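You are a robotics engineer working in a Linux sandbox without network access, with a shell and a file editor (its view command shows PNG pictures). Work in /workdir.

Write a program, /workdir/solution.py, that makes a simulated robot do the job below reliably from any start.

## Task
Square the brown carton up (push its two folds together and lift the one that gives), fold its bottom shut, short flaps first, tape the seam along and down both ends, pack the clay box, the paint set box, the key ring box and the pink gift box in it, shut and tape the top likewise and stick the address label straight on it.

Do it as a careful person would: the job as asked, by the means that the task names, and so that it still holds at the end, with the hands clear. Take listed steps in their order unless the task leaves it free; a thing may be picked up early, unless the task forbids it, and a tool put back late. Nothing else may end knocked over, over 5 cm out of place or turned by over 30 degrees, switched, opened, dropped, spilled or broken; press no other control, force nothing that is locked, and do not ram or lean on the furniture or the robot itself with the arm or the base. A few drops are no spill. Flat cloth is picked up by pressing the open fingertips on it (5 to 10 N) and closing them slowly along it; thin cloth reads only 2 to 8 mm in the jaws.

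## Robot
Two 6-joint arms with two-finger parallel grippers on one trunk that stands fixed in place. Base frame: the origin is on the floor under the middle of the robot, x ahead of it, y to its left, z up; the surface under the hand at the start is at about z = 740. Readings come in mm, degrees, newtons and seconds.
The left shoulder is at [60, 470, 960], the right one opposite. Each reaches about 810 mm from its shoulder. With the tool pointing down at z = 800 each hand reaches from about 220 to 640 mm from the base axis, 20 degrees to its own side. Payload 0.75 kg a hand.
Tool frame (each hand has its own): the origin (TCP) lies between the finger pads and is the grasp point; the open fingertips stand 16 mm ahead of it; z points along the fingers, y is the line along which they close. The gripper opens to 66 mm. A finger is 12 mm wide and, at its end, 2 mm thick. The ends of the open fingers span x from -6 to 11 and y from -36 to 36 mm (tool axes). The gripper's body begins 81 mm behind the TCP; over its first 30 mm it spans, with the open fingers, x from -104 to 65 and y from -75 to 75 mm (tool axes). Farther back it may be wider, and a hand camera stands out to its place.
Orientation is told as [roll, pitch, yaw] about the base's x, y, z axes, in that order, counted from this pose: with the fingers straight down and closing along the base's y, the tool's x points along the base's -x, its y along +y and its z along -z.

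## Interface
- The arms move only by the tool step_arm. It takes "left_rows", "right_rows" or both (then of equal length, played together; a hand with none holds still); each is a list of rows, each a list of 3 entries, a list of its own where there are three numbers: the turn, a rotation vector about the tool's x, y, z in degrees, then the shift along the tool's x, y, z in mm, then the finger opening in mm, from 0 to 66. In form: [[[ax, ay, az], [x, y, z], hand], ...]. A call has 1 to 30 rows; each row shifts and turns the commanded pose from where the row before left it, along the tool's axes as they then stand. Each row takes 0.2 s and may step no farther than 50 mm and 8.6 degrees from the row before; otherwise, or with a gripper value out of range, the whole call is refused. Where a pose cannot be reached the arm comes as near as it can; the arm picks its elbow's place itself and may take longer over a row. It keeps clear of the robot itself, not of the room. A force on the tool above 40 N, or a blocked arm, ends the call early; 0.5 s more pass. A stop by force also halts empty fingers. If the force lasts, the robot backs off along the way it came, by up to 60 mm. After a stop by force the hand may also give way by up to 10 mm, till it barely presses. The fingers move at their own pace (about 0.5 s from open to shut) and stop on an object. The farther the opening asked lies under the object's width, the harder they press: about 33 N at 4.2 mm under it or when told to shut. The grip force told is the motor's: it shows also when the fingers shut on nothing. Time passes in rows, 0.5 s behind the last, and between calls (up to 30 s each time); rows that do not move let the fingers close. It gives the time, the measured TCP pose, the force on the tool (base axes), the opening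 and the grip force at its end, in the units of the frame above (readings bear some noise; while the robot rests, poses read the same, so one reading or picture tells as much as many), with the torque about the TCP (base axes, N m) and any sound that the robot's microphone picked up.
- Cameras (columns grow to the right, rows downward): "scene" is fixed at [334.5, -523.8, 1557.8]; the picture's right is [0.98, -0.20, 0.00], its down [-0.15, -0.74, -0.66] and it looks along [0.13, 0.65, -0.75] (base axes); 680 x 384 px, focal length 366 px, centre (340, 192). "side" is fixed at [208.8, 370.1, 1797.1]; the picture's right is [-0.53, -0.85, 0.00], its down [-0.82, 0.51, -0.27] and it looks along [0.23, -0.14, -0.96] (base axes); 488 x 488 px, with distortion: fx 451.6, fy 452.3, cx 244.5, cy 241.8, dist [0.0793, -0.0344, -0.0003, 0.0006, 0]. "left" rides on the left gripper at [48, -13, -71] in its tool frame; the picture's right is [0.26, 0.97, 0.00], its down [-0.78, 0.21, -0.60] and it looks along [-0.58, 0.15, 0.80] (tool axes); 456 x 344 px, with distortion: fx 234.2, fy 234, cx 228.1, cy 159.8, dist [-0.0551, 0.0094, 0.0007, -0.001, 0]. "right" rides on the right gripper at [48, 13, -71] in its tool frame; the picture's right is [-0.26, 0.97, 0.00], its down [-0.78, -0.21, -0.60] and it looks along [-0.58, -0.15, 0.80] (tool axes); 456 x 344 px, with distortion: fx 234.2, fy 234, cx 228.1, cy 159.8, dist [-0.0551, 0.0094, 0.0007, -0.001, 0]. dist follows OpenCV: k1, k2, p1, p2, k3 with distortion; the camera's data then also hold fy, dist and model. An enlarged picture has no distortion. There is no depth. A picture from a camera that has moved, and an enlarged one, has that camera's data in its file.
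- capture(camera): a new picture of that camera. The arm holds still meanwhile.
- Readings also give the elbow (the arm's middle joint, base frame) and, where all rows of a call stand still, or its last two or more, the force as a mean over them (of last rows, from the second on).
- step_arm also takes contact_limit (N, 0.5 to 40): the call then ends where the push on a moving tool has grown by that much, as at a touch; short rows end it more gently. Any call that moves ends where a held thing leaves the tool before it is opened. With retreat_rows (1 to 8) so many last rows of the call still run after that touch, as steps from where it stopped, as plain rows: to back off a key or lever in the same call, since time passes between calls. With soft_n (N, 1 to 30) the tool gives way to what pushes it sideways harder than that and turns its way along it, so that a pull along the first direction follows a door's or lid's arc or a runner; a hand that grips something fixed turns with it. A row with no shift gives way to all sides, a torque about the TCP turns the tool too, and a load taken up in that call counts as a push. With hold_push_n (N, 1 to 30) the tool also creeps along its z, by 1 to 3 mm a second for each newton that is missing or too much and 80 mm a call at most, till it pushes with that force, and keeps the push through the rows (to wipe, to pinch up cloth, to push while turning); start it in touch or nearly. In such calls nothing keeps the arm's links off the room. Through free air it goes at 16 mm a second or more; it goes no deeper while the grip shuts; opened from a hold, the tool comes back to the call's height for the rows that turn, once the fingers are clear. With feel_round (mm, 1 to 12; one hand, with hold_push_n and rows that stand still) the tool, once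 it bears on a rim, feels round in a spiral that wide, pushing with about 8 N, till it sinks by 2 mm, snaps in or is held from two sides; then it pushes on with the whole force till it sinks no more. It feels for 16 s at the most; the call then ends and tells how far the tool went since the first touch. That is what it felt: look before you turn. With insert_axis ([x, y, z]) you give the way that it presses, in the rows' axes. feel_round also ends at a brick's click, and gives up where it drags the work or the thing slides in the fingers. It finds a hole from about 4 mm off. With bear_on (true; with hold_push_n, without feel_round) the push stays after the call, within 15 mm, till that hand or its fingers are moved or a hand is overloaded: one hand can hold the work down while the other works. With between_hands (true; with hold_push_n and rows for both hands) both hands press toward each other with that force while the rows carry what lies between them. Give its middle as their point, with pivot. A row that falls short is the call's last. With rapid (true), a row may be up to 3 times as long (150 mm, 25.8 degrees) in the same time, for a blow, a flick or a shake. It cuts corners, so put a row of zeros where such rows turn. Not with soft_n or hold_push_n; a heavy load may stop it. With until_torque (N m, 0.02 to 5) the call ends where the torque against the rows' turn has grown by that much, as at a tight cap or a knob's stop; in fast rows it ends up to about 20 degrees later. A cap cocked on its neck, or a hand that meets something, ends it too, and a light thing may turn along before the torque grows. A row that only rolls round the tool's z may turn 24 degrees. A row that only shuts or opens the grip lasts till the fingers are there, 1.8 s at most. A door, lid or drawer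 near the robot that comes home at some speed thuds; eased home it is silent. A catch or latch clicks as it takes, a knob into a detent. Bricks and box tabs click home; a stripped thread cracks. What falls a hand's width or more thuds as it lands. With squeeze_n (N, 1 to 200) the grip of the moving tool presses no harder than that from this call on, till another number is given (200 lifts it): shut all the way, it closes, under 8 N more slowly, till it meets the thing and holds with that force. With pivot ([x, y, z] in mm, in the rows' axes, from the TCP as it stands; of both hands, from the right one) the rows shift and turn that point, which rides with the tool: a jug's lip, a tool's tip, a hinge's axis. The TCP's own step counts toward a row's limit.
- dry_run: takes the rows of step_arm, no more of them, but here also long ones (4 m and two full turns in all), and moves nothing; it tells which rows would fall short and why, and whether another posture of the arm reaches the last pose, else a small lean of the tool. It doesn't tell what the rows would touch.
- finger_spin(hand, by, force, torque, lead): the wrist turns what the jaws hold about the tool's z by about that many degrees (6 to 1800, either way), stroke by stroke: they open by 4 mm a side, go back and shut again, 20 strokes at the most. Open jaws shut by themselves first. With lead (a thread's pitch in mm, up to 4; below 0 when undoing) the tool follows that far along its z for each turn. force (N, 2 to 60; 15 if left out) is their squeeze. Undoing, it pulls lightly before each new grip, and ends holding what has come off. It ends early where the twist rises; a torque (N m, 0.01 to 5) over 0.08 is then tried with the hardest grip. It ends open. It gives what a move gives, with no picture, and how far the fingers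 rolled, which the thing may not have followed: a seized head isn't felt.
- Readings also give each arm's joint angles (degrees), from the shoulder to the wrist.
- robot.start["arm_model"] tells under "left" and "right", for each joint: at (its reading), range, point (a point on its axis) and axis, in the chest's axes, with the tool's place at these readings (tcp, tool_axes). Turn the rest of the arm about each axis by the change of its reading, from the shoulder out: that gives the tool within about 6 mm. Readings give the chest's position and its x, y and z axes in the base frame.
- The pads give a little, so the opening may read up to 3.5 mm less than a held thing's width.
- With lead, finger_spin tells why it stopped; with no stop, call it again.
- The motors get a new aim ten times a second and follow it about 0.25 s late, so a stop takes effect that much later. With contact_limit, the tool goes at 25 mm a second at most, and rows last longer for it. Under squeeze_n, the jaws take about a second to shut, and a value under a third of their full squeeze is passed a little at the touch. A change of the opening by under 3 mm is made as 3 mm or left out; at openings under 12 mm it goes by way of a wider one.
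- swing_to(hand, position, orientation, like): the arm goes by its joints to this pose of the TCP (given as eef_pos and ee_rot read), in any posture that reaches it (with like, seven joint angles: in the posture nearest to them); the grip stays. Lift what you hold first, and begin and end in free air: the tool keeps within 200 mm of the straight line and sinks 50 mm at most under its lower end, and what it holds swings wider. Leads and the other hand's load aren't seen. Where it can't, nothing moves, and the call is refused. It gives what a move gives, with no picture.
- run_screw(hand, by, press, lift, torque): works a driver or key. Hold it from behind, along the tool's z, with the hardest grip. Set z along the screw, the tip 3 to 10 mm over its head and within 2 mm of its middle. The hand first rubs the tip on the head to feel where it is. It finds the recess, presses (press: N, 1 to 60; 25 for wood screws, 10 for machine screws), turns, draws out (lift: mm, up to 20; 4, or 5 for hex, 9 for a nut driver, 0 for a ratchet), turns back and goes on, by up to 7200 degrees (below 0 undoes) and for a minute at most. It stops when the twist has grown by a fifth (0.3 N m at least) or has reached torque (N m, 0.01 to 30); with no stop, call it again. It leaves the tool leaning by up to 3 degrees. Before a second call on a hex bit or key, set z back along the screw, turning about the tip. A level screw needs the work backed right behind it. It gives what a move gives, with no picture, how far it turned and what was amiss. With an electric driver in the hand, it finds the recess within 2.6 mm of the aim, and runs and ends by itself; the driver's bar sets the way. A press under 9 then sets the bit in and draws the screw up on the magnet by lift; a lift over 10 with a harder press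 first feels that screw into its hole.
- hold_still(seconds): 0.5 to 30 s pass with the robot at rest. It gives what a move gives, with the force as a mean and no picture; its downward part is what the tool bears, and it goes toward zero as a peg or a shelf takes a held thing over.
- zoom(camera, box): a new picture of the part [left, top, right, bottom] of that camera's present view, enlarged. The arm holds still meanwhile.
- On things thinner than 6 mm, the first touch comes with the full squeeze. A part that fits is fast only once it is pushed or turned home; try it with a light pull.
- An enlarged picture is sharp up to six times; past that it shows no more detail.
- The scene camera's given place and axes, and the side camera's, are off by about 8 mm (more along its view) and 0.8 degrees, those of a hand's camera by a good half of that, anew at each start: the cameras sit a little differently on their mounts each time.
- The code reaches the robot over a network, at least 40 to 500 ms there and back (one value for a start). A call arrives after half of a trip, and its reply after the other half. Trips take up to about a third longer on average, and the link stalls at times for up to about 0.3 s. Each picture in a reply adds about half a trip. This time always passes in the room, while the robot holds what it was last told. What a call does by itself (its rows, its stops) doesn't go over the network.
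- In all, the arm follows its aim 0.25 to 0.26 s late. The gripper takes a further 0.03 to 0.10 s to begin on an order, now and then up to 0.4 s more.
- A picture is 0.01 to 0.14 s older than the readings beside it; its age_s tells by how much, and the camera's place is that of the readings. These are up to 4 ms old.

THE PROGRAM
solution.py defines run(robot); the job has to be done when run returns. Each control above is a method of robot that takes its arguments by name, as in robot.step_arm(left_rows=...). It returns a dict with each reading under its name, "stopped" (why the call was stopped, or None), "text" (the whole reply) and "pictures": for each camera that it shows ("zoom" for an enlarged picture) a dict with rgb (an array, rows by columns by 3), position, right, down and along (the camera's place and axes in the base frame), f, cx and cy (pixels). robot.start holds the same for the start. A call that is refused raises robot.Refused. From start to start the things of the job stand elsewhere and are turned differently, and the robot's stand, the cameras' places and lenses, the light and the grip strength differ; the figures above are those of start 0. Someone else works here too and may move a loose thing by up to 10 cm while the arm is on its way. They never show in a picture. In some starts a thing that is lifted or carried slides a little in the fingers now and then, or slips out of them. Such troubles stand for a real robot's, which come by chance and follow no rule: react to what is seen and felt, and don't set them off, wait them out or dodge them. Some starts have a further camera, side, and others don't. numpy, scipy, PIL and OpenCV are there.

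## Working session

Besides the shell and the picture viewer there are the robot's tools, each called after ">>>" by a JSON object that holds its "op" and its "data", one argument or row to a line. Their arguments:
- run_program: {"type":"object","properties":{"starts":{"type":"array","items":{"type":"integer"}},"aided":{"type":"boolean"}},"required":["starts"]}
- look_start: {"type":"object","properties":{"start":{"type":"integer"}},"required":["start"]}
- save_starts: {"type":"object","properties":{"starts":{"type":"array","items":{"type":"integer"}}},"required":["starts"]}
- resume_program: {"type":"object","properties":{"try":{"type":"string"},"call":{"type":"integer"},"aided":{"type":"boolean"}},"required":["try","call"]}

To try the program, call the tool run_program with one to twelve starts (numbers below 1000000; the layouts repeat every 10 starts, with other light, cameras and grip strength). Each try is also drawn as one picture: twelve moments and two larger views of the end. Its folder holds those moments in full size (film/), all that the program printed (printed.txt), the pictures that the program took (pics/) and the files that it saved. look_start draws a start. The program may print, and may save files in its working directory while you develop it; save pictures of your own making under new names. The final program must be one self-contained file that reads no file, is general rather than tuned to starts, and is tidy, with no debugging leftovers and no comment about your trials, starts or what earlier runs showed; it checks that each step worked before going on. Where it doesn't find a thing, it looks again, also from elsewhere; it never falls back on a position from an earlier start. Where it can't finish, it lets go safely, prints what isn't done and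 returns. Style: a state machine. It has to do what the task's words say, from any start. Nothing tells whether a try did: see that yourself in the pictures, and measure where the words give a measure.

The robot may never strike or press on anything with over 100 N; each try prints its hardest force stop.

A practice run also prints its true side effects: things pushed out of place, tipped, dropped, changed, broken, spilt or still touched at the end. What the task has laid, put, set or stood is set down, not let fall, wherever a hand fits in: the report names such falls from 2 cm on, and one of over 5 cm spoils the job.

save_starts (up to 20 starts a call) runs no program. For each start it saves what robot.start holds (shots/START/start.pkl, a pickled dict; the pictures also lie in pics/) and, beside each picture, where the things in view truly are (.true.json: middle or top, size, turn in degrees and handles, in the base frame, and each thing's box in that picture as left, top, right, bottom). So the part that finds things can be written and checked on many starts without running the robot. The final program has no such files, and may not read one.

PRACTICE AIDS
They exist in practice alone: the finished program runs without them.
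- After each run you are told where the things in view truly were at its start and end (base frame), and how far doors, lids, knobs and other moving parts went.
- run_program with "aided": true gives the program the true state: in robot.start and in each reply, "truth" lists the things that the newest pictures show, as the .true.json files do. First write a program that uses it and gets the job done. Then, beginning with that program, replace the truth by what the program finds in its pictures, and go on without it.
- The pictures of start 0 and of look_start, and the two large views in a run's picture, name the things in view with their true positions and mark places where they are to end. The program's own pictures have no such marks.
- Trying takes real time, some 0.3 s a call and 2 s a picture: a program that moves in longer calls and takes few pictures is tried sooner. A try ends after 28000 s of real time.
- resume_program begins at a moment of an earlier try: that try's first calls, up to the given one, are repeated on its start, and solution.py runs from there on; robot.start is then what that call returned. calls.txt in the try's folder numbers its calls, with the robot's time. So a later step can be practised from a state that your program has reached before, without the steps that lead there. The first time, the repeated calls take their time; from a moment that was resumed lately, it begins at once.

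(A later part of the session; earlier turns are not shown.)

>>> {"op": "run_program", "data": {
  "starts": [20640,21751,22862,23973,24084,25195,26206,27317,28428,29539,30641,31755]
}}

```text
start 20640: the program ran to its end; ended at 1293 s after 581 calls; force stops 0; side effects: none; picture: runs/145_start20640/film.png
truly, at the start (base frame, mm): brown carton middle [430.0, 100.0, 742.0], turned -90.0 degrees; clay box middle [523.0, 544.0, 765.0], turned 8.0 degrees; brown carton inside top [385.0, 100.0, 818.0], turned -90.0 degrees; paint set box middle [530.0, 464.0, 763.0], turned 1.0 degrees; key ring box middle [538.0, 384.0, 761.0], turned 11.0 degrees; pink gift box middle [546.0, 305.0, 767.0], turned -2.0 degrees; address label middle [469.0, -250.0, 815.0], turned -90.0 degrees; red tape gun middle [454.0, -405.0, 769.0], turned 0.0 degrees; order ware board middle [529.0, 424.0, 744.0], turned 5.0 degrees; orange t-shirt middle [694.0, -658.0, 772.0], its own corners (two of the hem, then the upper outer ends) [[689.0, -579.0, 741.0], [698.0, -651.0, 741.0], [596.0, -708.0, 741.0], [771.0, -604.0, 741.0]], the middle of its top edge [672.0, -742.0, 745.0], 21% lying open; brown carton left bottom flap middle [345.0, 135.0, 748.0], turned to 0.0 degrees (shut 90.0, open 0.0); brown carton left wall middle [430.0, 135.0, 748.0], turned to 2.0 degrees (shut 90.0, open 0.0); door lever middle [89.0, 671.0, 1021.0], turned to -0.0 degrees (shut 0.0, open 40.0); brown carton front bottom flap middle [341.0, 100.0, 742.0], turned to 0.0 degrees (shut 90.0, open 0.0); label feeder middle [495.0, -250.0, 777.0], turned -90.0 degrees; brown carton left top flap middle [515.0, 135.0, 748.0], turned to 0.0 degrees (shut 90.0, open 0.0)
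truly, at the end (base frame, mm): brown carton middle [373.0, -93.0, 792.0], turned 140.0 degrees; clay box middle [437.0, -5.0, 763.0], turned -40.0 degrees; brown carton inside top [423.0, -34.0, 748.0], turned 140.0 degrees; paint set box middle [401.0, -60.0, 761.0], turned -41.0 degrees; key ring box middle [402.0, -50.0, 787.0], turned -40.0 degrees; pink gift box middle [438.0, -9.0, 797.0], turned -41.0 degrees; address label middle [413.0, -49.0, 845.0], turned -130.0 degrees; brown carton front top flap middle [398.0, -64.0, 843.0], turned to 90.5 degrees (shut 90.0, open 0.0); brown carton back top flap middle [443.0, -1.0, 843.0], turned to 90.6 degrees (shut 90.0, open 0.0); brown carton left top flap middle [476.0, -81.0, 831.0], turned to 102.2 degrees (shut 90.0, open 0.0); brown carton right top flap middle [364.0, 17.0, 831.0], turned to 102.5 degrees (shut 90.0, open 0.0); brown carton left wall middle [506.0, -104.0, 792.0], turned to 87.5 degrees (shut 90.0, open 0.0); brown carton back wall middle [467.0, 28.0, 792.0], turned to 92.5 degrees (shut 90.0, open 0.0); brown carton right wall middle [335.0, 40.0, 792.0], turned to 87.5 degrees (shut 90.0, open 0.0); brown carton front bottom flap middle [398.0, -64.0, 742.0], turned to 90.0 degrees (shut 90.0, open 0.0); brown carton left bottom flap middle [476.0, -81.0, 745.0], turned to 89.7 degrees (shut 90.0, open 0.0)
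truly, parts that move: brown carton left bottom flap turns from 90 (shut) to 0 (open) degrees: 0 at the start, -0.9 to 172 on the way, 89.7 at the end; brown carton left wall turns from 90 (shut) to 0 (open) degrees: 2 at the start, 2 to 107.4 on the way, 87.5 at the end; door lever turns from 0 (shut) to 40 (open) degrees: -0 at the start, -0 to -0 on the way, -0 at the end; brown carton front bottom flap turns from 90 (shut) to 0 (open) degrees: 0 at the start, -4.3 to 90.7 on the way, 90 at the end; brown carton left top flap turns from 90 (shut) to 0 (open) degrees: 0 at the start, 0 to 172 on the way, 102.2 at the end; brown carton front top flap turns from 90 (shut) to 0 (open) degrees: 0 at the start, -118.3 to 90.7 on the way, 90.5 at the end; brown carton back bottom flap turns from 90 (shut) to 0 (open) degrees: 0 at the start, -1.7 to 90.7 on the way, 90 at the end; brown carton back wall turns from 90 (shut) to 0 (open) degrees: 178 at the start, 72.6 to 178 on the way, 92.5 at the end
All done.

start 21751: the program ran to its end; ended at 1106 s after 550 calls; force stops 0; side effects: none; picture: runs/145_start21751/film.png
truly, at the start (base frame, mm): brown carton middle [430.0, 100.0, 742.0], turned -90.0 degrees; clay box middle [464.0, 557.0, 765.0], turned -4.0 degrees; brown carton inside top [385.0, 100.0, 818.0], turned -90.0 degrees; paint set box middle [453.0, 478.0, 763.0], turned -11.0 degrees; key ring box middle [443.0, 399.0, 761.0], turned -1.0 degrees; pink gift box middle [433.0, 319.0, 767.0], turned -14.0 degrees; address label middle [469.0, -250.0, 815.0], turned -90.0 degrees; brown carton back bottom flap middle [341.0, -50.0, 751.0], turned to 0.0 degrees (shut 90.0, open 0.0); brown carton front bottom flap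 middle [341.0, 100.0, 742.0], turned to 0.0 degrees (shut 90.0, open 0.0); brown carton right bottom flap middle [345.0, -85.0, 744.0], turned to -0.0 degrees (shut 90.0, open 0.0); brown carton left bottom flap middle [345.0, 135.0, 748.0], turned to 0.0 degrees (shut 90.0, open 0.0); brown carton back wall middle [430.0, -50.0, 751.0], turned to 178.0 degrees (shut 90.0, open 0.0); order ware board middle [443.0, 439.0, 744.0], turned -7.0 degrees; brown carton left wall middle [430.0, 135.0, 748.0], turned to 2.0 degrees (shut 90.0, open 0.0); brown carton back top flap middle [519.0, -50.0, 751.0], turned to 0.0 degrees (shut 90.0, open 0.0); brown carton front top flap middle [519.0, 100.0, 742.0], turned to 0.0 degrees (shut 90.0, open 0.0)
truly, at the end (base frame, mm): brown carton middle [372.0, -93.0, 792.0], turned 140.0 degrees; clay box middle [441.0, -6.0, 763.0], turned -40.0 degrees; brown carton inside top [421.0, -34.0, 748.0], turned 140.0 degrees; paint set box middle [402.0, -59.0, 761.0], turned -40.0 degrees; key ring box middle [403.0, -55.0, 787.0], turned -42.0 degrees; pink gift box middle [436.0, -8.0, 797.0], turned -38.0 degrees; address label middle [412.0, -49.0, 845.0], turned -130.0 degrees; brown carton front top flap middle [396.0, -64.0, 843.0], turned to 90.5 degrees (shut 90.0, open 0.0); brown carton back top flap middle [441.0, 0.0, 843.0], turned to 90.6 degrees (shut 90.0, open 0.0); brown carton left top flap middle [475.0, -81.0, 831.0], turned to 101.7 degrees (shut 90.0, open 0.0); brown carton right top flap middle [362.0, 17.0, 831.0], turned to 102.1 degrees (shut 90.0, open 0.0); brown carton left wall middle [505.0, -104.0, 792.0], turned to 87.5 degrees (shut 90.0, open 0.0); brown carton back wall middle [465.0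, 29.0, 792.0], turned to 92.5 degrees (shut 90.0, open 0.0); brown carton right wall middle [333.0, 40.0, 792.0], turned to 87.5 degrees (shut 90.0, open 0.0); brown carton front bottom flap middle [396.0, -64.0, 742.0], turned to 90.0 degrees (shut 90.0, open 0.0); brown carton left bottom flap middle [474.0, -80.0, 745.0], turned to 89.7 degrees (shut 90.0, open 0.0)
truly, parts that move: brown carton back bottom flap turns from 90 (shut) to 0 (open) degrees: 0 at the start, -4.2 to 90.7 on the way, 90 at the end; brown carton front bottom flap turns from 90 (shut) to 0 (open) degrees: 0 at the start, -1.5 to 90.8 on the way, 90 at the end; brown carton right bottom flap turns from 90 (shut) to 0 (open) degrees: -0 at the start, -0.3 to 172 on the way, 89.7 at the end; brown carton left bottom flap turns from 90 (shut) to 0 (open) degrees: 0 at the start, -0.6 to 172 on the way, 89.7 at the end; brown carton back wall turns from 90 (shut) to 0 (open) degrees: 178 at the start, 72 to 178 on the way, 92.5 at the end; brown carton left wall turns from 90 (shut) to 0 (open) degrees: 2 at the start, 2 to 108 on the way, 87.5 at the end; brown carton back top flap turns from 90 (shut) to 0 (open) degrees: 0 at the start, -114.6 to 90.7 on the way, 90.6 at the end; brown carton front top flap turns from 90 (shut) to 0 (open) degrees: 0 at the start, -119.5 to 90.7 on the way, 90.5 at the end
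All done.

start 22862: the program ran to its end; ended at 1316 s after 570 calls; force stops 0; side effects: none; picture: runs/145_start22862/film.png
truly, at the start (base frame, mm): brown carton middle [448.0, 87.0, 742.0], turned -97.0 degrees; clay box middle [449.0, 291.0, 765.0], turned 175.0 degrees; brown carton inside top [404.0, 92.0, 818.0], turned -97.0 degrees; paint set box middle [460.0, 370.0, 763.0], turned 168.0 degrees; key ring box middle [471.0, 449.0, 761.0], turned 178.0 degrees; pink gift box middle [482.0, 528.0, 767.0], turned 165.0 degrees; address label middle [481.0, -255.0, 815.0], turned -96.0 degrees; brown carton back bottom flap middle [342.0, -51.0, 751.0], turned to 0.0 degrees (shut 90.0, open 0.0); brown carton back wall middle [430.0, -62.0, 751.0], turned to 178.0 degrees (shut 90.0, open 0.0); brown carton front bottom flap middle [360.0, 98.0, 742.0], turned to 0.0 degrees (shut 90.0, open 0.0); order ware board middle [471.0, 409.0, 744.0], turned 172.0 degrees; brown carton back top flap middle [518.0, -73.0, 751.0], turned to 0.0 degrees (shut 90.0, open 0.0); brown carton left bottom flap middle [368.0, 132.0, 748.0], turned to 0.0 degrees (shut 90.0, open 0.0); brown carton left wall middle [452.0, 122.0, 748.0], turned to 2.0 degrees (shut 90.0, open 0.0); brown carton front top flap middle [536.0, 76.0, 742.0], turned to 0.0 degrees (shut 90.0, open 0.0); label feeder middle [507.0, -258.0, 777.0], turned -96.0 degrees
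truly, at the end (base frame, mm): brown carton middle [368.0, -90.0, 792.0], turned 140.0 degrees; clay box middle [437.0, -1.0, 763.0], turned 140.0 degrees; brown carton inside top [417.0, -31.0, 748.0], turned 140.0 degrees; paint set box middle [395.0, -54.0, 761.0], turned 140.0 degrees; key ring box middle [396.0, -46.0, 787.0], turned 140.0 degrees; pink gift box middle [431.0, -5.0, 797.0], turned 141.0 degrees; address label middle [406.0, -46.0, 845.0], turned -130.0 degrees; brown carton front top flap middle [392.0, -60.0, 843.0], turned to 90.4 degrees (shut 90.0, open 0.0); brown carton back top flap middle [437.0, 3.0, 843.0], turned to 90.6 degrees (shut 90.0, open 0.0); brown carton left top flap middle [471.0, -78.0, 831.0], turned to 102.3 degrees (shut 90.0, open 0.0); brown carton right top flap middle [358.0, 20.0, 831.0], turned to 102.4 degrees (shut 90.0, open 0.0); brown carton left wall middle [500.0, -100.0, 792.0], turned to 87.5 degrees (shut 90.0, open 0.0); brown carton back wall middle [461.0, 32.0, 792.0], turned to 92.5 degrees (shut 90.0, open 0.0); brown carton right wall middle [329.0, 43.0, 792.0], turned to 87.5 degrees (shut 90.0, open 0.0); brown carton front bottom flap middle [392.0, -60.0, 742.0], turned to 90.0 degrees (shut 90.0, open 0.0); brown carton left bottom flap middle [470.0, -77.0, 745.0], turned to 89.7 degrees (shut 90.0, open 0.0)
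truly, parts that move: brown carton back bottom flap turns from 90 (shut) to 0 (open) degrees: 0 at the start, -2.6 to 90.8 on the way, 90 at the end; brown carton back wall turns from 90 (shut) to 0 (open) degrees: 178 at the start, 70.9 to 178 on the way, 92.5 at the end; brown carton front bottom flap turns from 90 (shut) to 0 (open) degrees: 0 at the start, -1.5 to 90.8 on the way, 90 at the end; brown carton back top flap turns from 90 (shut) to 0 (open) degrees: 0 at the start, -114 to 90.7 on the way, 90.6 at the end; brown carton left bottom flap turns from 90 (shut) to 0 (open) degrees: 0 at the start, -1.2 to 172 on the way, 89.7 at the end; brown carton left wall turns from 90 (shut) to 0 (open) degrees: 2 at the start, 2 to 109.1 on the way, 87.5 at the end; brown carton front top flap turns from 90 (shut) to 0 (open) degrees: 0 at the start, -118.8 to 90.6 on the way, 90.4 at the end; door lever turns from 0 (shut) to 40 (open) degrees: -0 at the start, -0 to -0 on the way, -0 at the end
All done.

start 23973: the program ran to its end; ended at 1241 s after 591 calls; force stops 0; side effects: none; picture: runs/145_start23973/film.png
truly, at the start (base frame, mm): clay box middle [467.0, 301.0, 765.0], turned -167.0 degrees; brown carton inside top [417.0, 117.0, 818.0], turned -106.0 degrees; paint set box middle [453.0, 380.0, 763.0], turned -174.0 degrees; key ring box middle [439.0, 458.0, 761.0], turned -164.0 degrees; pink gift box middle [425.0, 537.0, 767.0], turned -177.0 degrees; address label middle [423.0, -260.0, 815.0], turned -94.0 degrees; brown carton back bottom flap middle [334.0, -15.0, 751.0], turned to 0.0 degrees (shut 90.0, open 0.0); brown carton back wall middle [420.0, -39.0, 751.0], turned to 178.0 degrees (shut 90.0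, open 0.0); brown carton front bottom flap middle [374.0, 129.0, 742.0], turned to 0.0 degrees (shut 90.0, open 0.0); order ware board middle [451.0, 420.0, 744.0], turned -170.0 degrees; brown carton left bottom flap middle [387.0, 162.0, 748.0], turned to 0.0 degrees (shut 90.0, open 0.0); brown carton back top flap middle [505.0, -63.0, 751.0], turned to 0.0 degrees (shut 90.0, open 0.0); brown carton left wall middle [469.0, 139.0, 748.0], turned to 2.0 degrees (shut 90.0, open 0.0); label feeder middle [449.0, -262.0, 777.0], turned -94.0 degrees; brown carton front top flap middle [545.0, 82.0, 742.0], turned to 0.0 degrees (shut 90.0, open 0.0); brown carton left top flap middle [551.0, 116.0, 748.0], turned to 0.0 degrees (shut 90.0, open 0.0)
truly, at the end (base frame, mm): brown carton middle [372.0, -103.0, 792.0], turned 140.0 degrees; clay box middle [443.0, -15.0, 763.0], turned 138.0 degrees; brown carton inside top [421.0, -44.0, 748.0], turned 140.0 degrees; paint set box middle [396.0, -67.0, 761.0], turned 141.0 degrees; key ring box middle [397.0, -65.0, 787.0], turned 143.0 degrees; pink gift box middle [431.0, -18.0, 797.0], turned 140.0 degrees; address label middle [412.0, -58.0, 845.0], turned -128.0 degrees; brown carton front top flap middle [396.0, -74.0, 843.0], turned to 90.4 degrees (shut 90.0, open 0.0); brown carton back top flap middle [441.0, -11.0, 843.0], turned to 90.6 degrees (shut 90.0, open 0.0); brown carton left top flap middle [475.0, -91.0, 831.0], turned to 101.8 degrees (shut 90.0, open 0.0); brown carton right top flap middle [363.0, 7.0, 831.0], turned to 103.0 degrees (shut 90.0, open 0.0); brown carton left wall middle [504.0, -114.0, 792.0], turned to 87.5 degrees (shut 90.0, open 0.0); brown carton back wall middle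 [466.0, 19.0, 792.0], turned to 92.5 degrees (shut 90.0, open 0.0); brown carton front bottom flap middle [396.0, -74.0, 742.0], turned to 90.0 degrees (shut 90.0, open 0.0); brown carton right wall middle [333.0, 30.0, 792.0], turned to 87.5 degrees (shut 90.0, open 0.0); brown carton left bottom flap middle [474.0, -91.0, 745.0], turned to 89.7 degrees (shut 90.0, open 0.0)
truly, parts that move: brown carton back bottom flap turns from 90 (shut) to 0 (open) degrees: 0 at the start, -4.1 to 90.8 on the way, 90 at the end; brown carton back wall turns from 90 (shut) to 0 (open) degrees: 178 at the start, 70 to 178 on the way, 92.5 at the end; brown carton front bottom flap turns from 90 (shut) to 0 (open) degrees: 0 at the start, -1.5 to 90.8 on the way, 90 at the end; brown carton left bottom flap turns from 90 (shut) to 0 (open) degrees: 0 at the start, -0.9 to 172 on the way, 89.7 at the end; brown carton back top flap turns from 90 (shut) to 0 (open) degrees: 0 at the start, -111.4 to 90.7 on the way, 90.6 at the end; brown carton left wall turns from 90 (shut) to 0 (open) degrees: 2 at the start, 2 to 110 on the way, 87.5 at the end; brown carton front top flap turns from 90 (shut) to 0 (open) degrees: 0 at the start, -120.3 to 90.6 on the way, 90.4 at the end; brown carton left top flap turns from 90 (shut) to 0 (open) degrees: 0 at the start, 0 to 172 on the way, 101.8 at the end
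All done.

start 24084: the program ran to its end; ended at 1160 s after 601 calls; force stops 0; side effects: none; picture: runs/145_start24084/film.png
truly, at the start (base frame, mm): brown carton middle [430.0, 100.0, 742.0], turned -90.0 degrees; clay box middle [341.0, 411.0, 765.0], turned 112.0 degrees; brown carton inside top [385.0, 100.0, 818.0], turned -90.0 degrees; paint set box middle [416.0, 436.0, 763.0], turned 105.0 degrees; key ring box middle [492.0, 461.0, 761.0], turned 115.0 degrees; pink gift box middle [568.0, 487.0, 767.0], turned 102.0 degrees; address label middle [469.0, -250.0, 815.0], turned -90.0 degrees; red tape gun middle [455.0, -405.0, 769.0], turned 0.0 degrees; order ware board middle [456.0, 444.0, 744.0], turned 109.0 degrees; orange t-shirt middle [694.0, -658.0, 772.0], its own corners (two of the hem, then the upper outer ends) [[690.0, -579.0, 741.0], [698.0, -651.0, 741.0], [596.0, -707.0, 741.0], [771.0, -603.0, 741.0]], the middle of its top edge [672.0, -742.0, 745.0], 21% lying open; brown carton left bottom flap middle [345.0, 135.0, 748.0], turned to 0.0 degrees (shut 90.0, open 0.0); brown carton left wall middle [430.0, 135.0, 748.0], turned to 2.0 degrees (shut 90.0, open 0.0); brown carton front bottom flap middle [341.0, 100.0, 742.0], turned to 0.0 degrees (shut 90.0, open 0.0); door lever middle [89.0, 671.0, 1021.0], turned to -0.0 degrees (shut 0.0, open 40.0); label feeder middle [495.0, -250.0, 777.0], turned -90.0 degrees; brown carton left top flap middle [515.0, 135.0, 748.0], turned to 0.0 degrees (shut 90.0, open 0.0)
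truly, at the end (base frame, mm): brown carton middle [374.0, -94.0, 792.0], turned 140.0 degrees; clay box middle [445.0, -10.0, 763.0], turned 140.0 degrees; brown carton inside top [424.0, -35.0, 748.0], turned 140.0 degrees; paint set box middle [406.0, -60.0, 761.0], turned 141.0 degrees; key ring box middle [407.0, -56.0, 787.0], turned 140.0 degrees; pink gift box middle [436.0, -10.0, 797.0], turned 51.0 degrees; address label middle [413.0, -47.0, 845.0], turned -131.0 degrees; brown carton front top flap middle [399.0, -64.0, 843.0], turned to 90.4 degrees (shut 90.0, open 0.0); brown carton back top flap middle [444.0, -1.0, 843.0], turned to 90.6 degrees (shut 90.0, open 0.0); brown carton left top flap middle [477.0, -82.0, 831.0], turned to 101.6 degrees (shut 90.0, open 0.0); brown carton right top flap middle [365.0, 16.0, 832.0], turned to 101.3 degrees (shut 90.0, open 0.0); brown carton left wall middle [507.0, -105.0, 792.0], turned to 87.5 degrees (shut 90.0, open 0.0); brown carton back wall middle [468.0, 28.0, 792.0], turned to 92.5 degrees (shut 90.0, open 0.0); brown carton right wall middle [336.0, 39.0, 792.0], turned to 87.5 degrees (shut 90.0, open 0.0); brown carton front bottom flap middle [399.0, -64.0, 742.0], turned to 90.0 degrees (shut 90.0, open 0.0); brown carton left bottom flap middle [477.0, -81.0, 745.0], turned to 89.7 degrees (shut 90.0, open 0.0)
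truly, parts that move: brown carton left bottom flap turns from 90 (shut) to 0 (open) degrees: 0 at the start, -0.4 to 172 on the way, 89.7 at the end; brown carton left wall turns from 90 (shut) to 0 (open) degrees: 2 at the start, 2 to 109.4 on the way, 87.5 at the end; brown carton front bottom flap turns from 90 (shut) to 0 (open) degrees: 0 at the start, 0 to 90.7 on the way, 90 at the end; door lever turns from 0 (shut) to 40 (open) degrees: -0 at the start, -0 to -0 on the way, -0 at the end; brown carton left top flap turns from 90 (shut) to 0 (open) degrees: 0 at the start, 0 to 172 on the way, 101.6 at the end; brown carton front top flap turns from 90 (shut) to 0 (open) degrees: 0 at the start, -119.3 to 90.7 on the way, 90.4 at the end; brown carton back bottom flap turns from 90 (shut) to 0 (open) degrees: 0 at the start, -1.9 to 90.7 on the way, 90 at the end; brown carton back wall turns from 90 (shut) to 0 (open) degrees: 178 at the start, 70.6 to 178 on the way, 92.5 at the end
square: the walls did not part
square: the carton has slid out from under the finger
All done.

start 25195: the program ran to its end; ended at 1207 s after 595 calls; force stops 0; side effects: none; picture: runs/145_start25195/film.png
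truly, at the start (base frame, mm): brown carton middle [480.0, 100.0, 742.0], turned -90.0 degrees; clay box middle [462.0, 573.0, 765.0], turned 0.0 degrees; brown carton inside top [435.0, 100.0, 818.0], turned -90.0 degrees; paint set box middle [458.0, 494.0, 763.0], turned -7.0 degrees; key ring box middle [454.0, 414.0, 761.0], turned 3.0 degrees; pink gift box middle [451.0, 334.0, 767.0], turned -10.0 degrees; address label middle [519.0, -250.0, 815.0], turned -90.0 degrees; brown carton back bottom flap middle [391.0, -50.0, 751.0], turned to 0.0 degrees (shut 90.0, open 0.0); order ware board middle [451.0, 454.0, 744.0], turned -3.0 degrees; brown carton front bottom flap middle [391.0, 100.0, 742.0], turned to 0.0 degrees (shut 90.0, open 0.0); brown carton left bottom flap middle [395.0, 135.0, 748.0], turned to 0.0 degrees (shut 90.0, open 0.0); brown carton back wall middle [480.0, -50.0, 751.0], turned to 178.0 degrees (shut 90.0, open 0.0); brown carton left wall middle [480.0, 135.0, 748.0], turned to 2.0 degrees (shut 90.0, open 0.0); door lever middle [139.0, 671.0, 1021.0], turned to -0.0 degrees (shut 0.0, open 40.0); brown carton back top flap middle [569.0, -50.0, 751.0], turned to 0.0 degrees (shut 90.0, open 0.0); brown carton front top flap middle [569.0, 100.0, 742.0], turned to 0.0 degrees (shut 90.0, open 0.0)
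truly, at the end (base frame, mm): brown carton middle [364.0, -60.0, 792.0], turned 142.0 degrees; clay box middle [426.0, 29.0, 763.0], turned -39.0 degrees; brown carton inside top [411.0, 0.0, 748.0], turned 142.0 degrees; paint set box middle [388.0, -24.0, 761.0], turned -39.0 degrees; key ring box middle [390.0, -16.0, 787.0], turned -39.0 degrees; pink gift box middle [424.0, 26.0, 797.0], turned -39.0 degrees; address label middle [400.0, -12.0, 845.0], turned -127.0 degrees; brown carton front top flap middle [387.0, -30.0, 843.0], turned to 90.4 degrees (shut 90.0, open 0.0); brown carton back top flap middle [430.0, 34.0, 843.0], turned to 90.6 degrees (shut 90.0, open 0.0); brown carton left top flap middle [466.0, -45.0, 833.0], turned to 99.2 degrees (shut 90.0, open 0.0); brown carton right top flap middle [351.0, 49.0, 832.0], turned to 100.5 degrees (shut 90.0, open 0.0); brown carton left wall middle [497.0, -67.0, 792.0], turned to 87.5 degrees (shut 90.0, open 0.0); brown carton back wall middle [454.0, 64.0, 792.0], turned to 92.5 degrees (shut 90.0, open 0.0); brown carton right wall middle [321.0, 72.0, 792.0], turned to 87.5 degrees (shut 90.0, open 0.0); brown carton front bottom flap middle [387.0, -30.0, 742.0], turned to 90.0 degrees (shut 90.0, open 0.0); brown carton left bottom flap middle [466.0, -45.0, 745.0], turned to 89.7 degrees (shut 90.0, open 0.0)
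truly, parts that move: brown carton back bottom flap turns from 90 (shut) to 0 (open) degrees: 0 at the start, -3.1 to 90.7 on the way, 90 at the end; brown carton front bottom flap turns from 90 (shut) to 0 (open) degrees: 0 at the start, 0 to 90.7 on the way, 90 at the end; brown carton left bottom flap turns from 90 (shut) to 0 (open) degrees: 0 at the start, -1.1 to 172 on the way, 89.7 at the end; brown carton back wall turns from 90 (shut) to 0 (open) degrees: 178 at the start, 71.4 to 178 on the way, 92.5 at the end; brown carton left wall turns from 90 (shut) to 0 (open) degrees: 2 at the start, 2 to 108.6 on the way, 87.5 at the end; door lever turns from 0 (shut) to 40 (open) degrees: -0 at the start, -0 to -0 on the way, -0 at the end; brown carton back top flap turns from 90 (shut) to 0 (open) degrees: 0 at the start, -112.7 to 90.7 on the way, 90.6 at the end; brown carton front top flap turns from 90 (shut) to 0 (open) degrees: 0 at the start, -121.2 to 90.6 on the way, 90.4 at the end
take_box: stopped in row 6 (left hand): the held thing left the tool; the commanded pose is now the measured one
All done.

start 26206: the program ran to its end; ended at 1155 s after 557 calls; force stops 0; side effects: none; picture: runs/145_start26206/film.png
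truly, at the start (base frame, mm): brown carton middle [430.0, 100.0, 742.0], turned -90.0 degrees; clay box middle [434.0, 284.0, 765.0], turned 179.0 degrees; brown carton inside top [385.0, 100.0, 818.0], turned -90.0 degrees; paint set box middle [439.0, 364.0, 763.0], turned 172.0 degrees; key ring box middle [445.0, 444.0, 761.0], turned -178.0 degrees; pink gift box middle [451.0, 524.0, 767.0], turned 169.0 degrees; address label middle [469.0, -250.0, 815.0], turned -90.0 degrees; brown carton back bottom flap middle [341.0, -50.0, 751.0], turned to 0.0 degrees (shut 90.0, open 0.0); brown carton back wall middle [430.0, -50.0, 751.0], turned to 178.0 degrees (shut 90.0, open 0.0); brown carton front bottom flap middle [341.0, 100.0, 742.0], turned to 0.0 degrees (shut 90.0, open 0.0); brown carton left bottom flap middle [345.0, 135.0, 748.0], turned to 0.0 degrees (shut 90.0, open 0.0); brown carton left wall middle [430.0, 135.0, 748.0], turned to 2.0 degrees (shut 90.0, open 0.0); order ware board middle [447.0, 404.0, 744.0], turned 176.0 degrees; brown carton back top flap middle [519.0, -50.0, 751.0], turned to 0.0 degrees (shut 90.0, open 0.0); brown carton front top flap middle [519.0, 100.0, 742.0], turned to 0.0 degrees (shut 90.0, open 0.0); brown carton left top flap middle [515.0, 135.0, 748.0], turned to 0.0 degrees (shut 90.0, open 0.0)
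truly, at the end (base frame, mm): brown carton middle [376.0, -93.0, 792.0], turned 140.0 degrees; clay box middle [448.0, -5.0, 763.0], turned 138.0 degrees; brown carton inside top [426.0, -34.0, 748.0], turned 140.0 degrees; paint set box middle [405.0, -58.0, 761.0], turned 138.0 degrees; key ring box middle [405.0, -53.0, 787.0], turned 139.0 degrees; pink gift box middle [438.0, -6.0, 797.0], turned 140.0 degrees; address label middle [414.0, -49.0, 845.0], turned -130.0 degrees; brown carton front top flap middle [401.0, -64.0, 843.0], turned to 90.4 degrees (shut 90.0, open 0.0); brown carton back top flap middle [446.0, 0.0, 843.0], turned to 90.6 degrees (shut 90.0, open 0.0); brown carton left top flap middle [479.0, -81.0, 831.0], turned to 101.9 degrees (shut 90.0, open 0.0); brown carton right top flap middle [367.0, 17.0, 831.0], turned to 102.6 degrees (shut 90.0, open 0.0); brown carton left wall middle [509.0, -104.0, 792.0], turned to 87.5 degrees (shut 90.0, open 0.0); brown carton back wall middle [470.0, 29.0, 792.0], turned to 92.5 degrees (shut 90.0, open 0.0); brown carton front bottom flap middle [401.0, -64.0, 742.0], turned to 90.0 degrees (shut 90.0, open 0.0); brown carton right wall middle [337.0, 40.0, 792.0], turned to 87.5 degrees (shut 90.0, open 0.0); brown carton left bottom flap middle [479.0, -80.0, 745.0], turned to 89.7 degrees (shut 90.0, open 0.0)
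truly, parts that move: brown carton back bottom flap turns from 90 (shut) to 0 (open) degrees: 0 at the start, -2.3 to 90.9 on the way, 90 at the end; brown carton back wall turns from 90 (shut) to 0 (open) degrees: 178 at the start, 71.3 to 178 on the way, 92.5 at the end; brown carton front bottom flap turns from 90 (shut) to 0 (open) degrees: 0 at the start, -1.5 to 90.9 on the way, 90 at the end; brown carton left bottom flap turns from 90 (shut) to 0 (open) degrees: 0 at the start, -0.4 to 172 on the way, 89.7 at the end; brown carton left wall turns from 90 (shut) to 0 (open) degrees: 2 at the start, 2 to 108.7 on the way, 87.5 at the end; brown carton back top flap turns from 90 (shut) to 0 (open) degrees: 0 at the start, -114.8 to 90.7 on the way, 90.6 at the end; brown carton front top flap turns from 90 (shut) to 0 (open) degrees: 0 at the start, -119 to 90.7 on the way, 90.4 at the end; brown carton left top flap turns from 90 (shut) to 0 (open) degrees: 0 at the start, 0 to 172 on the way, 101.9 at the end
All done.

start 27317: the program ran to its end; ended at 1214 s after 583 calls; force stops 0; side effects: none; picture: runs/145_start27317/film.png
truly, at the start (base frame, mm): brown carton middle [449.0, 87.0, 742.0], turned -80.0 degrees; clay box middle [425.0, 521.0, 765.0], turned 31.0 degrees; brown carton inside top [405.0, 80.0, 818.0], turned -80.0 degrees; paint set box middle [463.0, 450.0, 763.0], turned 24.0 degrees; key ring box middle [502.0, 380.0, 761.0], turned 34.0 degrees; pink gift box middle [540.0, 310.0, 767.0], turned 21.0 degrees; address label middle [440.0, -253.0, 815.0], turned -91.0 degrees; brown carton back bottom flap middle [388.0, -76.0, 751.0], turned to 0.0 degrees (shut 90.0, open 0.0); brown carton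 front bottom flap middle [362.0, 72.0, 742.0], turned to 0.0 degrees (shut 90.0, open 0.0); brown carton left bottom flap middle [359.0, 107.0, 748.0], turned to 0.0 degrees (shut 90.0, open 0.0); order ware board middle [478.0, 413.0, 744.0], turned 28.0 degrees; brown carton left wall middle [443.0, 122.0, 748.0], turned to 2.0 degrees (shut 90.0, open 0.0); brown carton back wall middle [475.0, -60.0, 751.0], turned to 178.0 degrees (shut 90.0, open 0.0); brown carton left top flap middle [527.0, 137.0, 748.0], turned to 0.0 degrees (shut 90.0, open 0.0); brown carton front top flap middle [537.0, 103.0, 742.0], turned to 0.0 degrees (shut 90.0, open 0.0); brown carton back top flap middle [563.0, -45.0, 751.0], turned to 0.0 degrees (shut 90.0, open 0.0)
truly, at the end (base frame, mm): brown carton middle [370.0, -95.0, 792.0], turned 140.0 degrees; clay box middle [434.0, -8.0, 763.0], turned -38.0 degrees; brown carton inside top [419.0, -36.0, 748.0], turned 140.0 degrees; paint set box middle [393.0, -59.0, 761.0], turned -40.0 degrees; key ring box middle [397.0, -53.0, 787.0], turned -41.0 degrees; pink gift box middle [428.0, -9.0, 797.0], turned 52.0 degrees; address label middle [407.0, -48.0, 845.0], turned -130.0 degrees; brown carton front top flap middle [394.0, -66.0, 843.0], turned to 90.5 degrees (shut 90.0, open 0.0); brown carton back top flap middle [439.0, -2.0, 843.0], turned to 90.7 degrees (shut 90.0, open 0.0); brown carton left top flap middle [473.0, -83.0, 831.0], turned to 101.8 degrees (shut 90.0, open 0.0); brown carton right top flap middle [360.0, 15.0, 829.0], turned to 105.3 degrees (shut 90.0, open 0.0); brown carton left wall middle [502.0, -105.0, 792.0], turned to 87.6 degrees (shut 90.0, open 0.0); brown carton back wall middle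 [463.0, 27.0, 792.0], turned to 92.4 degrees (shut 90.0, open 0.0); brown carton right wall middle [331.0, 38.0, 792.0], turned to 87.6 degrees (shut 90.0, open 0.0); brown carton front bottom flap middle [394.0, -66.0, 742.0], turned to 90.0 degrees (shut 90.0, open 0.0); brown carton left bottom flap middle [472.0, -82.0, 745.0], turned to 89.7 degrees (shut 90.0, open 0.0)
truly, parts that move: brown carton back bottom flap turns from 90 (shut) to 0 (open) degrees: 0 at the start, -3.9 to 90.8 on the way, 90 at the end; brown carton front bottom flap turns from 90 (shut) to 0 (open) degrees: 0 at the start, -3.3 to 90.7 on the way, 90 at the end; brown carton left bottom flap turns from 90 (shut) to 0 (open) degrees: 0 at the start, -1.1 to 172 on the way, 89.7 at the end; brown carton left wall turns from 90 (shut) to 0 (open) degrees: 2 at the start, 2 to 107.3 on the way, 87.6 at the end; brown carton back wall turns from 90 (shut) to 0 (open) degrees: 178 at the start, 72.7 to 178 on the way, 92.4 at the end; brown carton left top flap turns from 90 (shut) to 0 (open) degrees: 0 at the start, 0 to 172 on the way, 101.8 at the end; brown carton front top flap turns from 90 (shut) to 0 (open) degrees: 0 at the start, -117.7 to 90.6 on the way, 90.5 at the end; brown carton back top flap turns from 90 (shut) to 0 (open) degrees: 0 at the start, -113.1 to 90.8 on the way, 90.7 at the end
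All done.

start 28428: the program ran to its end; ended at 1181 s after 557 calls; force stops 0; side effects: none; picture: runs/145_start28428/film.png
truly, at the start (base frame, mm): brown carton middle [380.0, 100.0, 742.0], turned -90.0 degrees; clay box middle [383.0, 292.0, 765.0], turned 176.0 degrees; brown carton inside top [335.0, 100.0, 818.0], turned -90.0 degrees; paint set box middle [392.0, 372.0, 763.0], turned 169.0 degrees; key ring box middle [402.0, 451.0, 761.0], turned 179.0 degrees; pink gift box middle [412.0, 531.0, 767.0], turned 166.0 degrees; address label middle [419.0, -250.0, 815.0], turned -90.0 degrees; order ware board middle [402.0, 411.0, 744.0], turned 173.0 degrees; brown carton back bottom flap middle [291.0, -50.0, 751.0], turned to 0.0 degrees (shut 90.0, open 0.0); brown carton right bottom flap middle [295.0, -85.0, 744.0], turned to -0.0 degrees (shut 90.0, open 0.0); brown carton back wall middle [380.0, -50.0, 751.0], turned to 178.0 degrees (shut 90.0, open 0.0); brown carton front bottom flap middle [291.0, 100.0, 742.0], turned to 0.0 degrees (shut 90.0, open 0.0); brown carton left bottom flap middle [295.0, 135.0, 748.0], turned to 0.0 degrees (shut 90.0, open 0.0); brown carton left wall middle [380.0, 135.0, 748.0], turned to 2.0 degrees (shut 90.0, open 0.0); brown carton back top flap middle [469.0, -50.0, 751.0], turned to 0.0 degrees (shut 90.0, open 0.0); door lever middle [39.0, 671.0, 1021.0], turned to -0.0 degrees (shut 0.0, open 40.0)
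truly, at the end (base frame, mm): brown carton middle [363.0, -90.0, 792.0], turned 139.0 degrees; clay box middle [437.0, -5.0, 763.0], turned 137.0 degrees; brown carton inside top [413.0, -32.0, 748.0], turned 139.0 degrees; paint set box middle [395.0, -55.0, 761.0], turned 139.0 degrees; key ring box middle [397.0, -49.0, 787.0], turned 139.0 degrees; address label middle [402.0, -45.0, 845.0], turned -130.0 degrees; brown carton front top flap middle [388.0, -61.0, 843.0], turned to 90.4 degrees (shut 90.0, open 0.0); brown carton back top flap middle [433.0, 1.0, 843.0], turned to 90.6 degrees (shut 90.0, open 0.0); brown carton left top flap middle [466.0, -79.0, 833.0], turned to 100.0 degrees (shut 90.0, open 0.0); brown carton right top flap middle [355.0, 20.0, 831.0], turned to 102.2 degrees (shut 90.0, open 0.0); brown carton left wall middle [495.0, -103.0, 792.0], turned to 87.6 degrees (shut 90.0, open 0.0); brown carton back wall middle [458.0, 30.0, 792.0], turned to 92.4 degrees (shut 90.0, open 0.0); brown carton front bottom flap middle [388.0, -61.0, 742.0], turned to 90.0 degrees (shut 90.0, open 0.0); brown carton right wall middle [326.0, 43.0, 792.0], turned to 87.6 degrees (shut 90.0, open 0.0); brown carton left bottom flap middle [465.0, -79.0, 745.0], turned to 89.7 degrees (shut 90.0, open 0.0); brown carton back bottom flap middle [433.0, 1.0, 742.0], turned to 90.0 degrees (shut 90.0, open 0.0)
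truly, parts that move: brown carton back bottom flap turns from 90 (shut) to 0 (open) degrees: 0 at the start, -3.1 to 90.7 on the way, 90 at the end; brown carton right bottom flap turns from 90 (shut) to 0 (open) degrees: -0 at the start, -0 to 172 on the way, 89.7 at the end; brown carton back wall turns from 90 (shut) to 0 (open) degrees: 178 at the start, 73 to 178 on the way, 92.4 at the end; brown carton front bottom flap turns from 90 (shut) to 0 (open) degrees: 0 at the start, -3.6 to 90.7 on the way, 90 at the end; brown carton left bottom flap turns from 90 (shut) to 0 (open) degrees: 0 at the start, -1.4 to 172 on the way, 89.7 at the end; brown carton left wall turns from 90 (shut) to 0 (open) degrees: 2 at the start, 2 to 107 on the way, 87.6 at the end; brown carton back top flap turns from 90 (shut) to 0 (open) degrees: 0 at the start, -112.7 to 90.7 on the way, 90.6 at the end; door lever turns from 0 (shut) to 40 (open) degrees: -0 at the start, -0 to -0 on the way, -0 at the end
All done.

start 29539: the program ran to its end; ended at 1177 s after 581 calls; force stops 0; side effects: none; picture: runs/145_start29539/film.png
truly, at the start (base frame, mm): brown carton middle [430.0, 100.0, 742.0], turned -90.0 degrees; clay box middle [344.0, 476.0, 765.0], turned 67.0 degrees; brown carton inside top [385.0, 100.0, 818.0], turned -90.0 degrees; paint set box middle [415.0, 441.0, 763.0], turned 60.0 degrees; key ring box middle [487.0, 406.0, 761.0], turned 70.0 degrees; pink gift box middle [559.0, 370.0, 767.0], turned 57.0 degrees; address label middle [469.0, -250.0, 815.0], turned -90.0 degrees; order ware board middle [449.0, 419.0, 744.0], turned 64.0 degrees; brown carton back bottom flap middle [341.0, -50.0, 751.0], turned to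 0.0 degrees (shut 90.0, open 0.0); brown carton front bottom flap middle [341.0, 100.0, 742.0], turned to 0.0 degrees (shut 90.0, open 0.0); brown carton back wall middle [430.0, -50.0, 751.0], turned to 178.0 degrees (shut 90.0, open 0.0); brown carton left bottom flap middle [345.0, 135.0, 748.0], turned to 0.0 degrees (shut 90.0, open 0.0); brown carton left wall middle [430.0, 135.0, 748.0], turned to 2.0 degrees (shut 90.0, open 0.0); brown carton left top flap middle [515.0, 135.0, 748.0], turned to 0.0 degrees (shut 90.0, open 0.0); brown carton back top flap middle [519.0, -50.0, 751.0], turned to 0.0 degrees (shut 90.0, open 0.0); carton leaflet middle [755.0, 350.0, 873.0], turned -90.0 degrees
truly, at the end (base frame, mm): brown carton middle [372.0, -96.0, 792.0], turned 141.0 degrees; clay box middle [442.0, -7.0, 763.0], turned -39.0 degrees; brown carton inside top [421.0, -37.0, 748.0], turned 141.0 degrees; paint set box middle [400.0, -60.0, 761.0], turned -40.0 degrees; key ring box middle [401.0, -56.0, 787.0], turned 140.0 degrees; pink gift box middle [436.0, -11.0, 805.0], turned -50.0 degrees; address label middle [410.0, -47.0, 845.0], turned -129.0 degrees; brown carton front top flap middle [396.0, -67.0, 843.0], turned to 90.4 degrees (shut 90.0, open 0.0); brown carton back top flap middle [440.0, -3.0, 843.0], turned to 90.6 degrees (shut 90.0, open 0.0); brown carton left top flap middle [475.0, -83.0, 832.0], turned to 101.3 degrees (shut 90.0, open 0.0); brown carton right top flap middle [361.0, 13.0, 831.0], turned to 102.6 degrees (shut 90.0, open 0.0); brown carton left wall middle [505.0, -105.0, 792.0], turned to 87.5 degrees (shut 90.0, open 0.0); brown carton back wall middle [464.0, 27.0, 792.0], turned to 92.5 degrees (shut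 90.0, open 0.0); brown carton right wall middle [331.0, 36.0, 792.0], turned to 87.5 degrees (shut 90.0, open 0.0); brown carton front bottom flap middle [396.0, -67.0, 742.0], turned to 90.0 degrees (shut 90.0, open 0.0); brown carton left bottom flap middle [474.0, -82.0, 745.0], turned to 89.7 degrees (shut 90.0, open 0.0)
truly, parts that move: brown carton back bottom flap turns from 90 (shut) to 0 (open) degrees: 0 at the start, -2.8 to 90.8 on the way, 90 at the end; brown carton front bottom flap turns from 90 (shut) to 0 (open) degrees: 0 at the start, -0.5 to 90.8 on the way, 90 at the end; brown carton back wall turns from 90 (shut) to 0 (open) degrees: 178 at the start, 70.5 to 178 on the way, 92.5 at the end; brown carton left bottom flap turns from 90 (shut) to 0 (open) degrees: 0 at the start, -0.4 to 172 on the way, 89.7 at the end; brown carton left wall turns from 90 (shut) to 0 (open) degrees: 2 at the start, 2 to 109.5 on the way, 87.5 at the end; brown carton left top flap turns from 90 (shut) to 0 (open) degrees: 0 at the start, 0 to 172 on the way, 101.3 at the end; brown carton back top flap turns from 90 (shut) to 0 (open) degrees: 0 at the start, -112 to 90.7 on the way, 90.6 at the end; door lever turns from 0 (shut) to 40 (open) degrees: -0 at the start, -0 to -0 on the way, -0 at the end
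All done.

start 30641: the program ran to its end; ended at 1077 s after 577 calls; force stops 0; side effects: none; picture: runs/145_start30641/film.png
truly, at the start (base frame, mm): brown carton middle [430.0, 100.0, 742.0], turned -90.0 degrees; clay box middle [464.0, 557.0, 765.0], turned -4.0 degrees; brown carton inside top [385.0, 100.0, 818.0], turned -90.0 degrees; paint set box middle [453.0, 478.0, 763.0], turned -11.0 degrees; key ring box middle [443.0, 399.0, 761.0], turned -1.0 degrees; pink gift box middle [433.0, 319.0, 767.0], turned -14.0 degrees; address label middle [469.0, -250.0, 815.0], turned -90.0 degrees; red tape gun middle [454.0, -405.0, 769.0], turned 0.0 degrees; orange t-shirt middle [694.0, -658.0, 772.0], its own corners (two of the hem, then the upper outer ends) [[689.0, -579.0, 741.0], [698.0, -651.0, 741.0], [596.0, -708.0, 741.0], [771.0, -604.0, 741.0]], the middle of its top edge [672.0, -742.0, 745.0], 21% lying open; order ware board middle [443.0, 439.0, 744.0], turned -7.0 degrees; door lever middle [89.0, 671.0, 1021.0], turned to -0.0 degrees (shut 0.0, open 40.0); label feeder middle [495.0, -250.0, 777.0], turned -90.0 degrees; brown carton left bottom flap middle [345.0, 135.0, 748.0], turned to 0.0 degrees (shut 90.0, open 0.0); brown carton left wall middle [430.0, 135.0, 748.0], turned to 2.0 degrees (shut 90.0, open 0.0); brown carton front bottom flap middle [341.0, 100.0, 742.0], turned to 0.0 degrees (shut 90.0, open 0.0)
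truly, at the end (base frame, mm): brown carton middle [371.0, -92.0, 792.0], turned 139.0 degrees; clay box middle [437.0, -6.0, 763.0], turned -40.0 degrees; brown carton inside top [421.0, -33.0, 748.0], turned 139.0 degrees; paint set box middle [399.0, -58.0, 761.0], turned -41.0 degrees; key ring box middle [399.0, -47.0, 787.0], turned -43.0 degrees; pink gift box middle [436.0, -9.0, 797.0], turned -40.0 degrees; address label middle [411.0, -45.0, 845.0], turned -131.0 degrees; brown carton front top flap middle [396.0, -63.0, 843.0], turned to 90.5 degrees (shut 90.0, open 0.0); brown carton back top flap middle [442.0, 0.0, 843.0], turned to 90.6 degrees (shut 90.0, open 0.0); brown carton left top flap middle [474.0, -81.0, 832.0], turned to 101.1 degrees (shut 90.0, open 0.0); brown carton right top flap middle [363.0, 18.0, 832.0], turned to 101.1 degrees (shut 90.0, open 0.0); brown carton left wall middle [504.0, -104.0, 792.0], turned to 87.5 degrees (shut 90.0, open 0.0); brown carton back wall middle [467.0, 29.0, 792.0], turned to 92.5 degrees (shut 90.0, open 0.0); brown carton right wall middle [334.0, 42.0, 792.0], turned to 87.5 degrees (shut 90.0, open 0.0); brown carton front bottom flap middle [396.0, -63.0, 742.0], turned to 90.0 degrees (shut 90.0, open 0.0); brown carton left bottom flap middle [474.0, -80.0, 745.0], turned to 89.7 degrees (shut 90.0, open 0.0)
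truly, parts that move: door lever turns from 0 (shut) to 40 (open) degrees: -0 at the start, -0 to -0 on the way, -0 at the end; brown carton left bottom flap turns from 90 (shut) to 0 (open) degrees: 0 at the start, -1 to 172 on the way, 89.7 at the end; brown carton left wall turns from 90 (shut) to 0 (open) degrees: 2 at the start, 2 to 108.5 on the way, 87.5 at the end; brown carton front bottom flap turns from 90 (shut) to 0 (open) degrees: 0 at the start, -3.9 to 90.7 on the way, 90 at the end; brown carton left top flap turns from 90 (shut) to 0 (open) degrees: 0 at the start, 0 to 172 on the way, 101.1 at the end; brown carton front top flap turns from 90 (shut) to 0 (open) degrees: 0 at the start, -118.7 to 90.6 on the way, 90.5 at the end; brown carton back bottom flap turns from 90 (shut) to 0 (open) degrees: 0 at the start, -3.1 to 90.7 on the way, 90 at the end; brown carton back wall turns from 90 (shut) to 0 (open) degrees: 178 at the start, 71.5 to 178 on the way, 92.5 at the end
All done.

start 31755: the program ran to its end; ended at 1185 s after 579 calls; force stops 0; side effects: none; picture: runs/145_start31755/film.png
truly, at the start (base frame, mm): clay box middle [462.0, 573.0, 765.0], turned 0.0 degrees; brown carton inside top [435.0, 100.0, 818.0], turned -90.0 degrees; paint set box middle [458.0, 494.0, 763.0], turned -7.0 degrees; key ring box middle [454.0, 414.0, 761.0], turned 3.0 degrees; pink gift box middle [451.0, 334.0, 767.0], turned -10.0 degrees; address label middle [519.0, -250.0, 815.0], turned -90.0 degrees; red tape gun middle [504.0, -405.0, 769.0], turned 0.0 degrees; door lever middle [139.0, 671.0, 1021.0], turned to -0.0 degrees (shut 0.0, open 40.0); order ware board middle [451.0, 454.0, 744.0], turned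 -3.0 degrees; orange t-shirt middle [744.0, -658.0, 772.0], its own corners (two of the hem, then the upper outer ends) [[739.0, -579.0, 741.0], [748.0, -651.0, 741.0], [646.0, -708.0, 741.0], [821.0, -604.0, 741.0]], the middle of its top edge [722.0, -742.0, 745.0], 21% lying open; brown carton left bottom flap middle [395.0, 135.0, 748.0], turned to 0.0 degrees (shut 90.0, open 0.0); label feeder middle [545.0, -250.0, 777.0], turned -90.0 degrees; brown carton front bottom flap middle [391.0, 100.0, 742.0], turned to 0.0 degrees (shut 90.0, open 0.0); brown carton left wall middle [480.0, 135.0, 748.0], turned to 2.0 degrees (shut 90.0, open 0.0)
truly, at the end (base frame, mm): brown carton middle [366.0, -62.0, 792.0], turned 142.0 degrees; clay box middle [429.0, 28.0, 763.0], turned -38.0 degrees; brown carton inside top [414.0, -2.0, 748.0], turned 142.0 degrees; paint set box middle [393.0, -27.0, 761.0], turned -37.0 degrees; key ring box middle [395.0, -17.0, 787.0], turned -37.0 degrees; pink gift box middle [427.0, 25.0, 797.0], turned -37.0 degrees; address label middle [403.0, -17.0, 845.0], turned -128.0 degrees; brown carton front top flap middle [390.0, -33.0, 843.0], turned to 90.4 degrees (shut 90.0, open 0.0); brown carton back top flap middle [433.0, 32.0, 843.0], turned to 90.6 degrees (shut 90.0, open 0.0); brown carton left top flap middle [469.0, -48.0, 833.0], turned to 99.5 degrees (shut 90.0, open 0.0); brown carton right top flap middle [354.0, 47.0, 832.0], turned to 100.6 degrees (shut 90.0, open 0.0); brown carton left wall middle [499.0, -70.0, 792.0], turned to 87.5 degrees (shut 90.0, open 0.0); brown carton back wall middle [457.0, 62.0, 792.0], turned to 92.5 degrees (shut 90.0, open 0.0); brown carton right wall middle [324.0,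 69.0, 792.0], turned to 87.5 degrees (shut 90.0, open 0.0); brown carton front bottom flap middle [390.0, -33.0, 742.0], turned to 90.0 degrees (shut 90.0, open 0.0); brown carton left bottom flap middle [468.0, -47.0, 745.0], turned to 89.7 degrees (shut 90.0, open 0.0)
truly, parts that move: door lever turns from 0 (shut) to 40 (open) degrees: -0 at the start, -0 to -0 on the way, -0 at the end; brown carton left bottom flap turns from 90 (shut) to 0 (open) degrees: 0 at the start, -0.5 to 172 on the way, 89.7 at the end; brown carton front bottom flap turns from 90 (shut) to 0 (open) degrees: 0 at the start, 0 to 90.7 on the way, 90 at the end; brown carton left wall turns from 90 (shut) to 0 (open) degrees: 2 at the start, 2 to 110.5 on the way, 87.5 at the end; brown carton left top flap turns from 90 (shut) to 0 (open) degrees: 0 at the start, 0 to 172 on the way, 99.5 at the end; brown carton front top flap turns from 90 (shut) to 0 (open) degrees: 0 at the start, -119.8 to 90.6 on the way, 90.4 at the end; brown carton back bottom flap turns from 90 (shut) to 0 (open) degrees: 0 at the start, -2.8 to 90.7 on the way, 90 at the end; brown carton back wall turns from 90 (shut) to 0 (open) degrees: 178 at the start, 69.5 to 178 on the way, 92.5 at the end
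All done.
```

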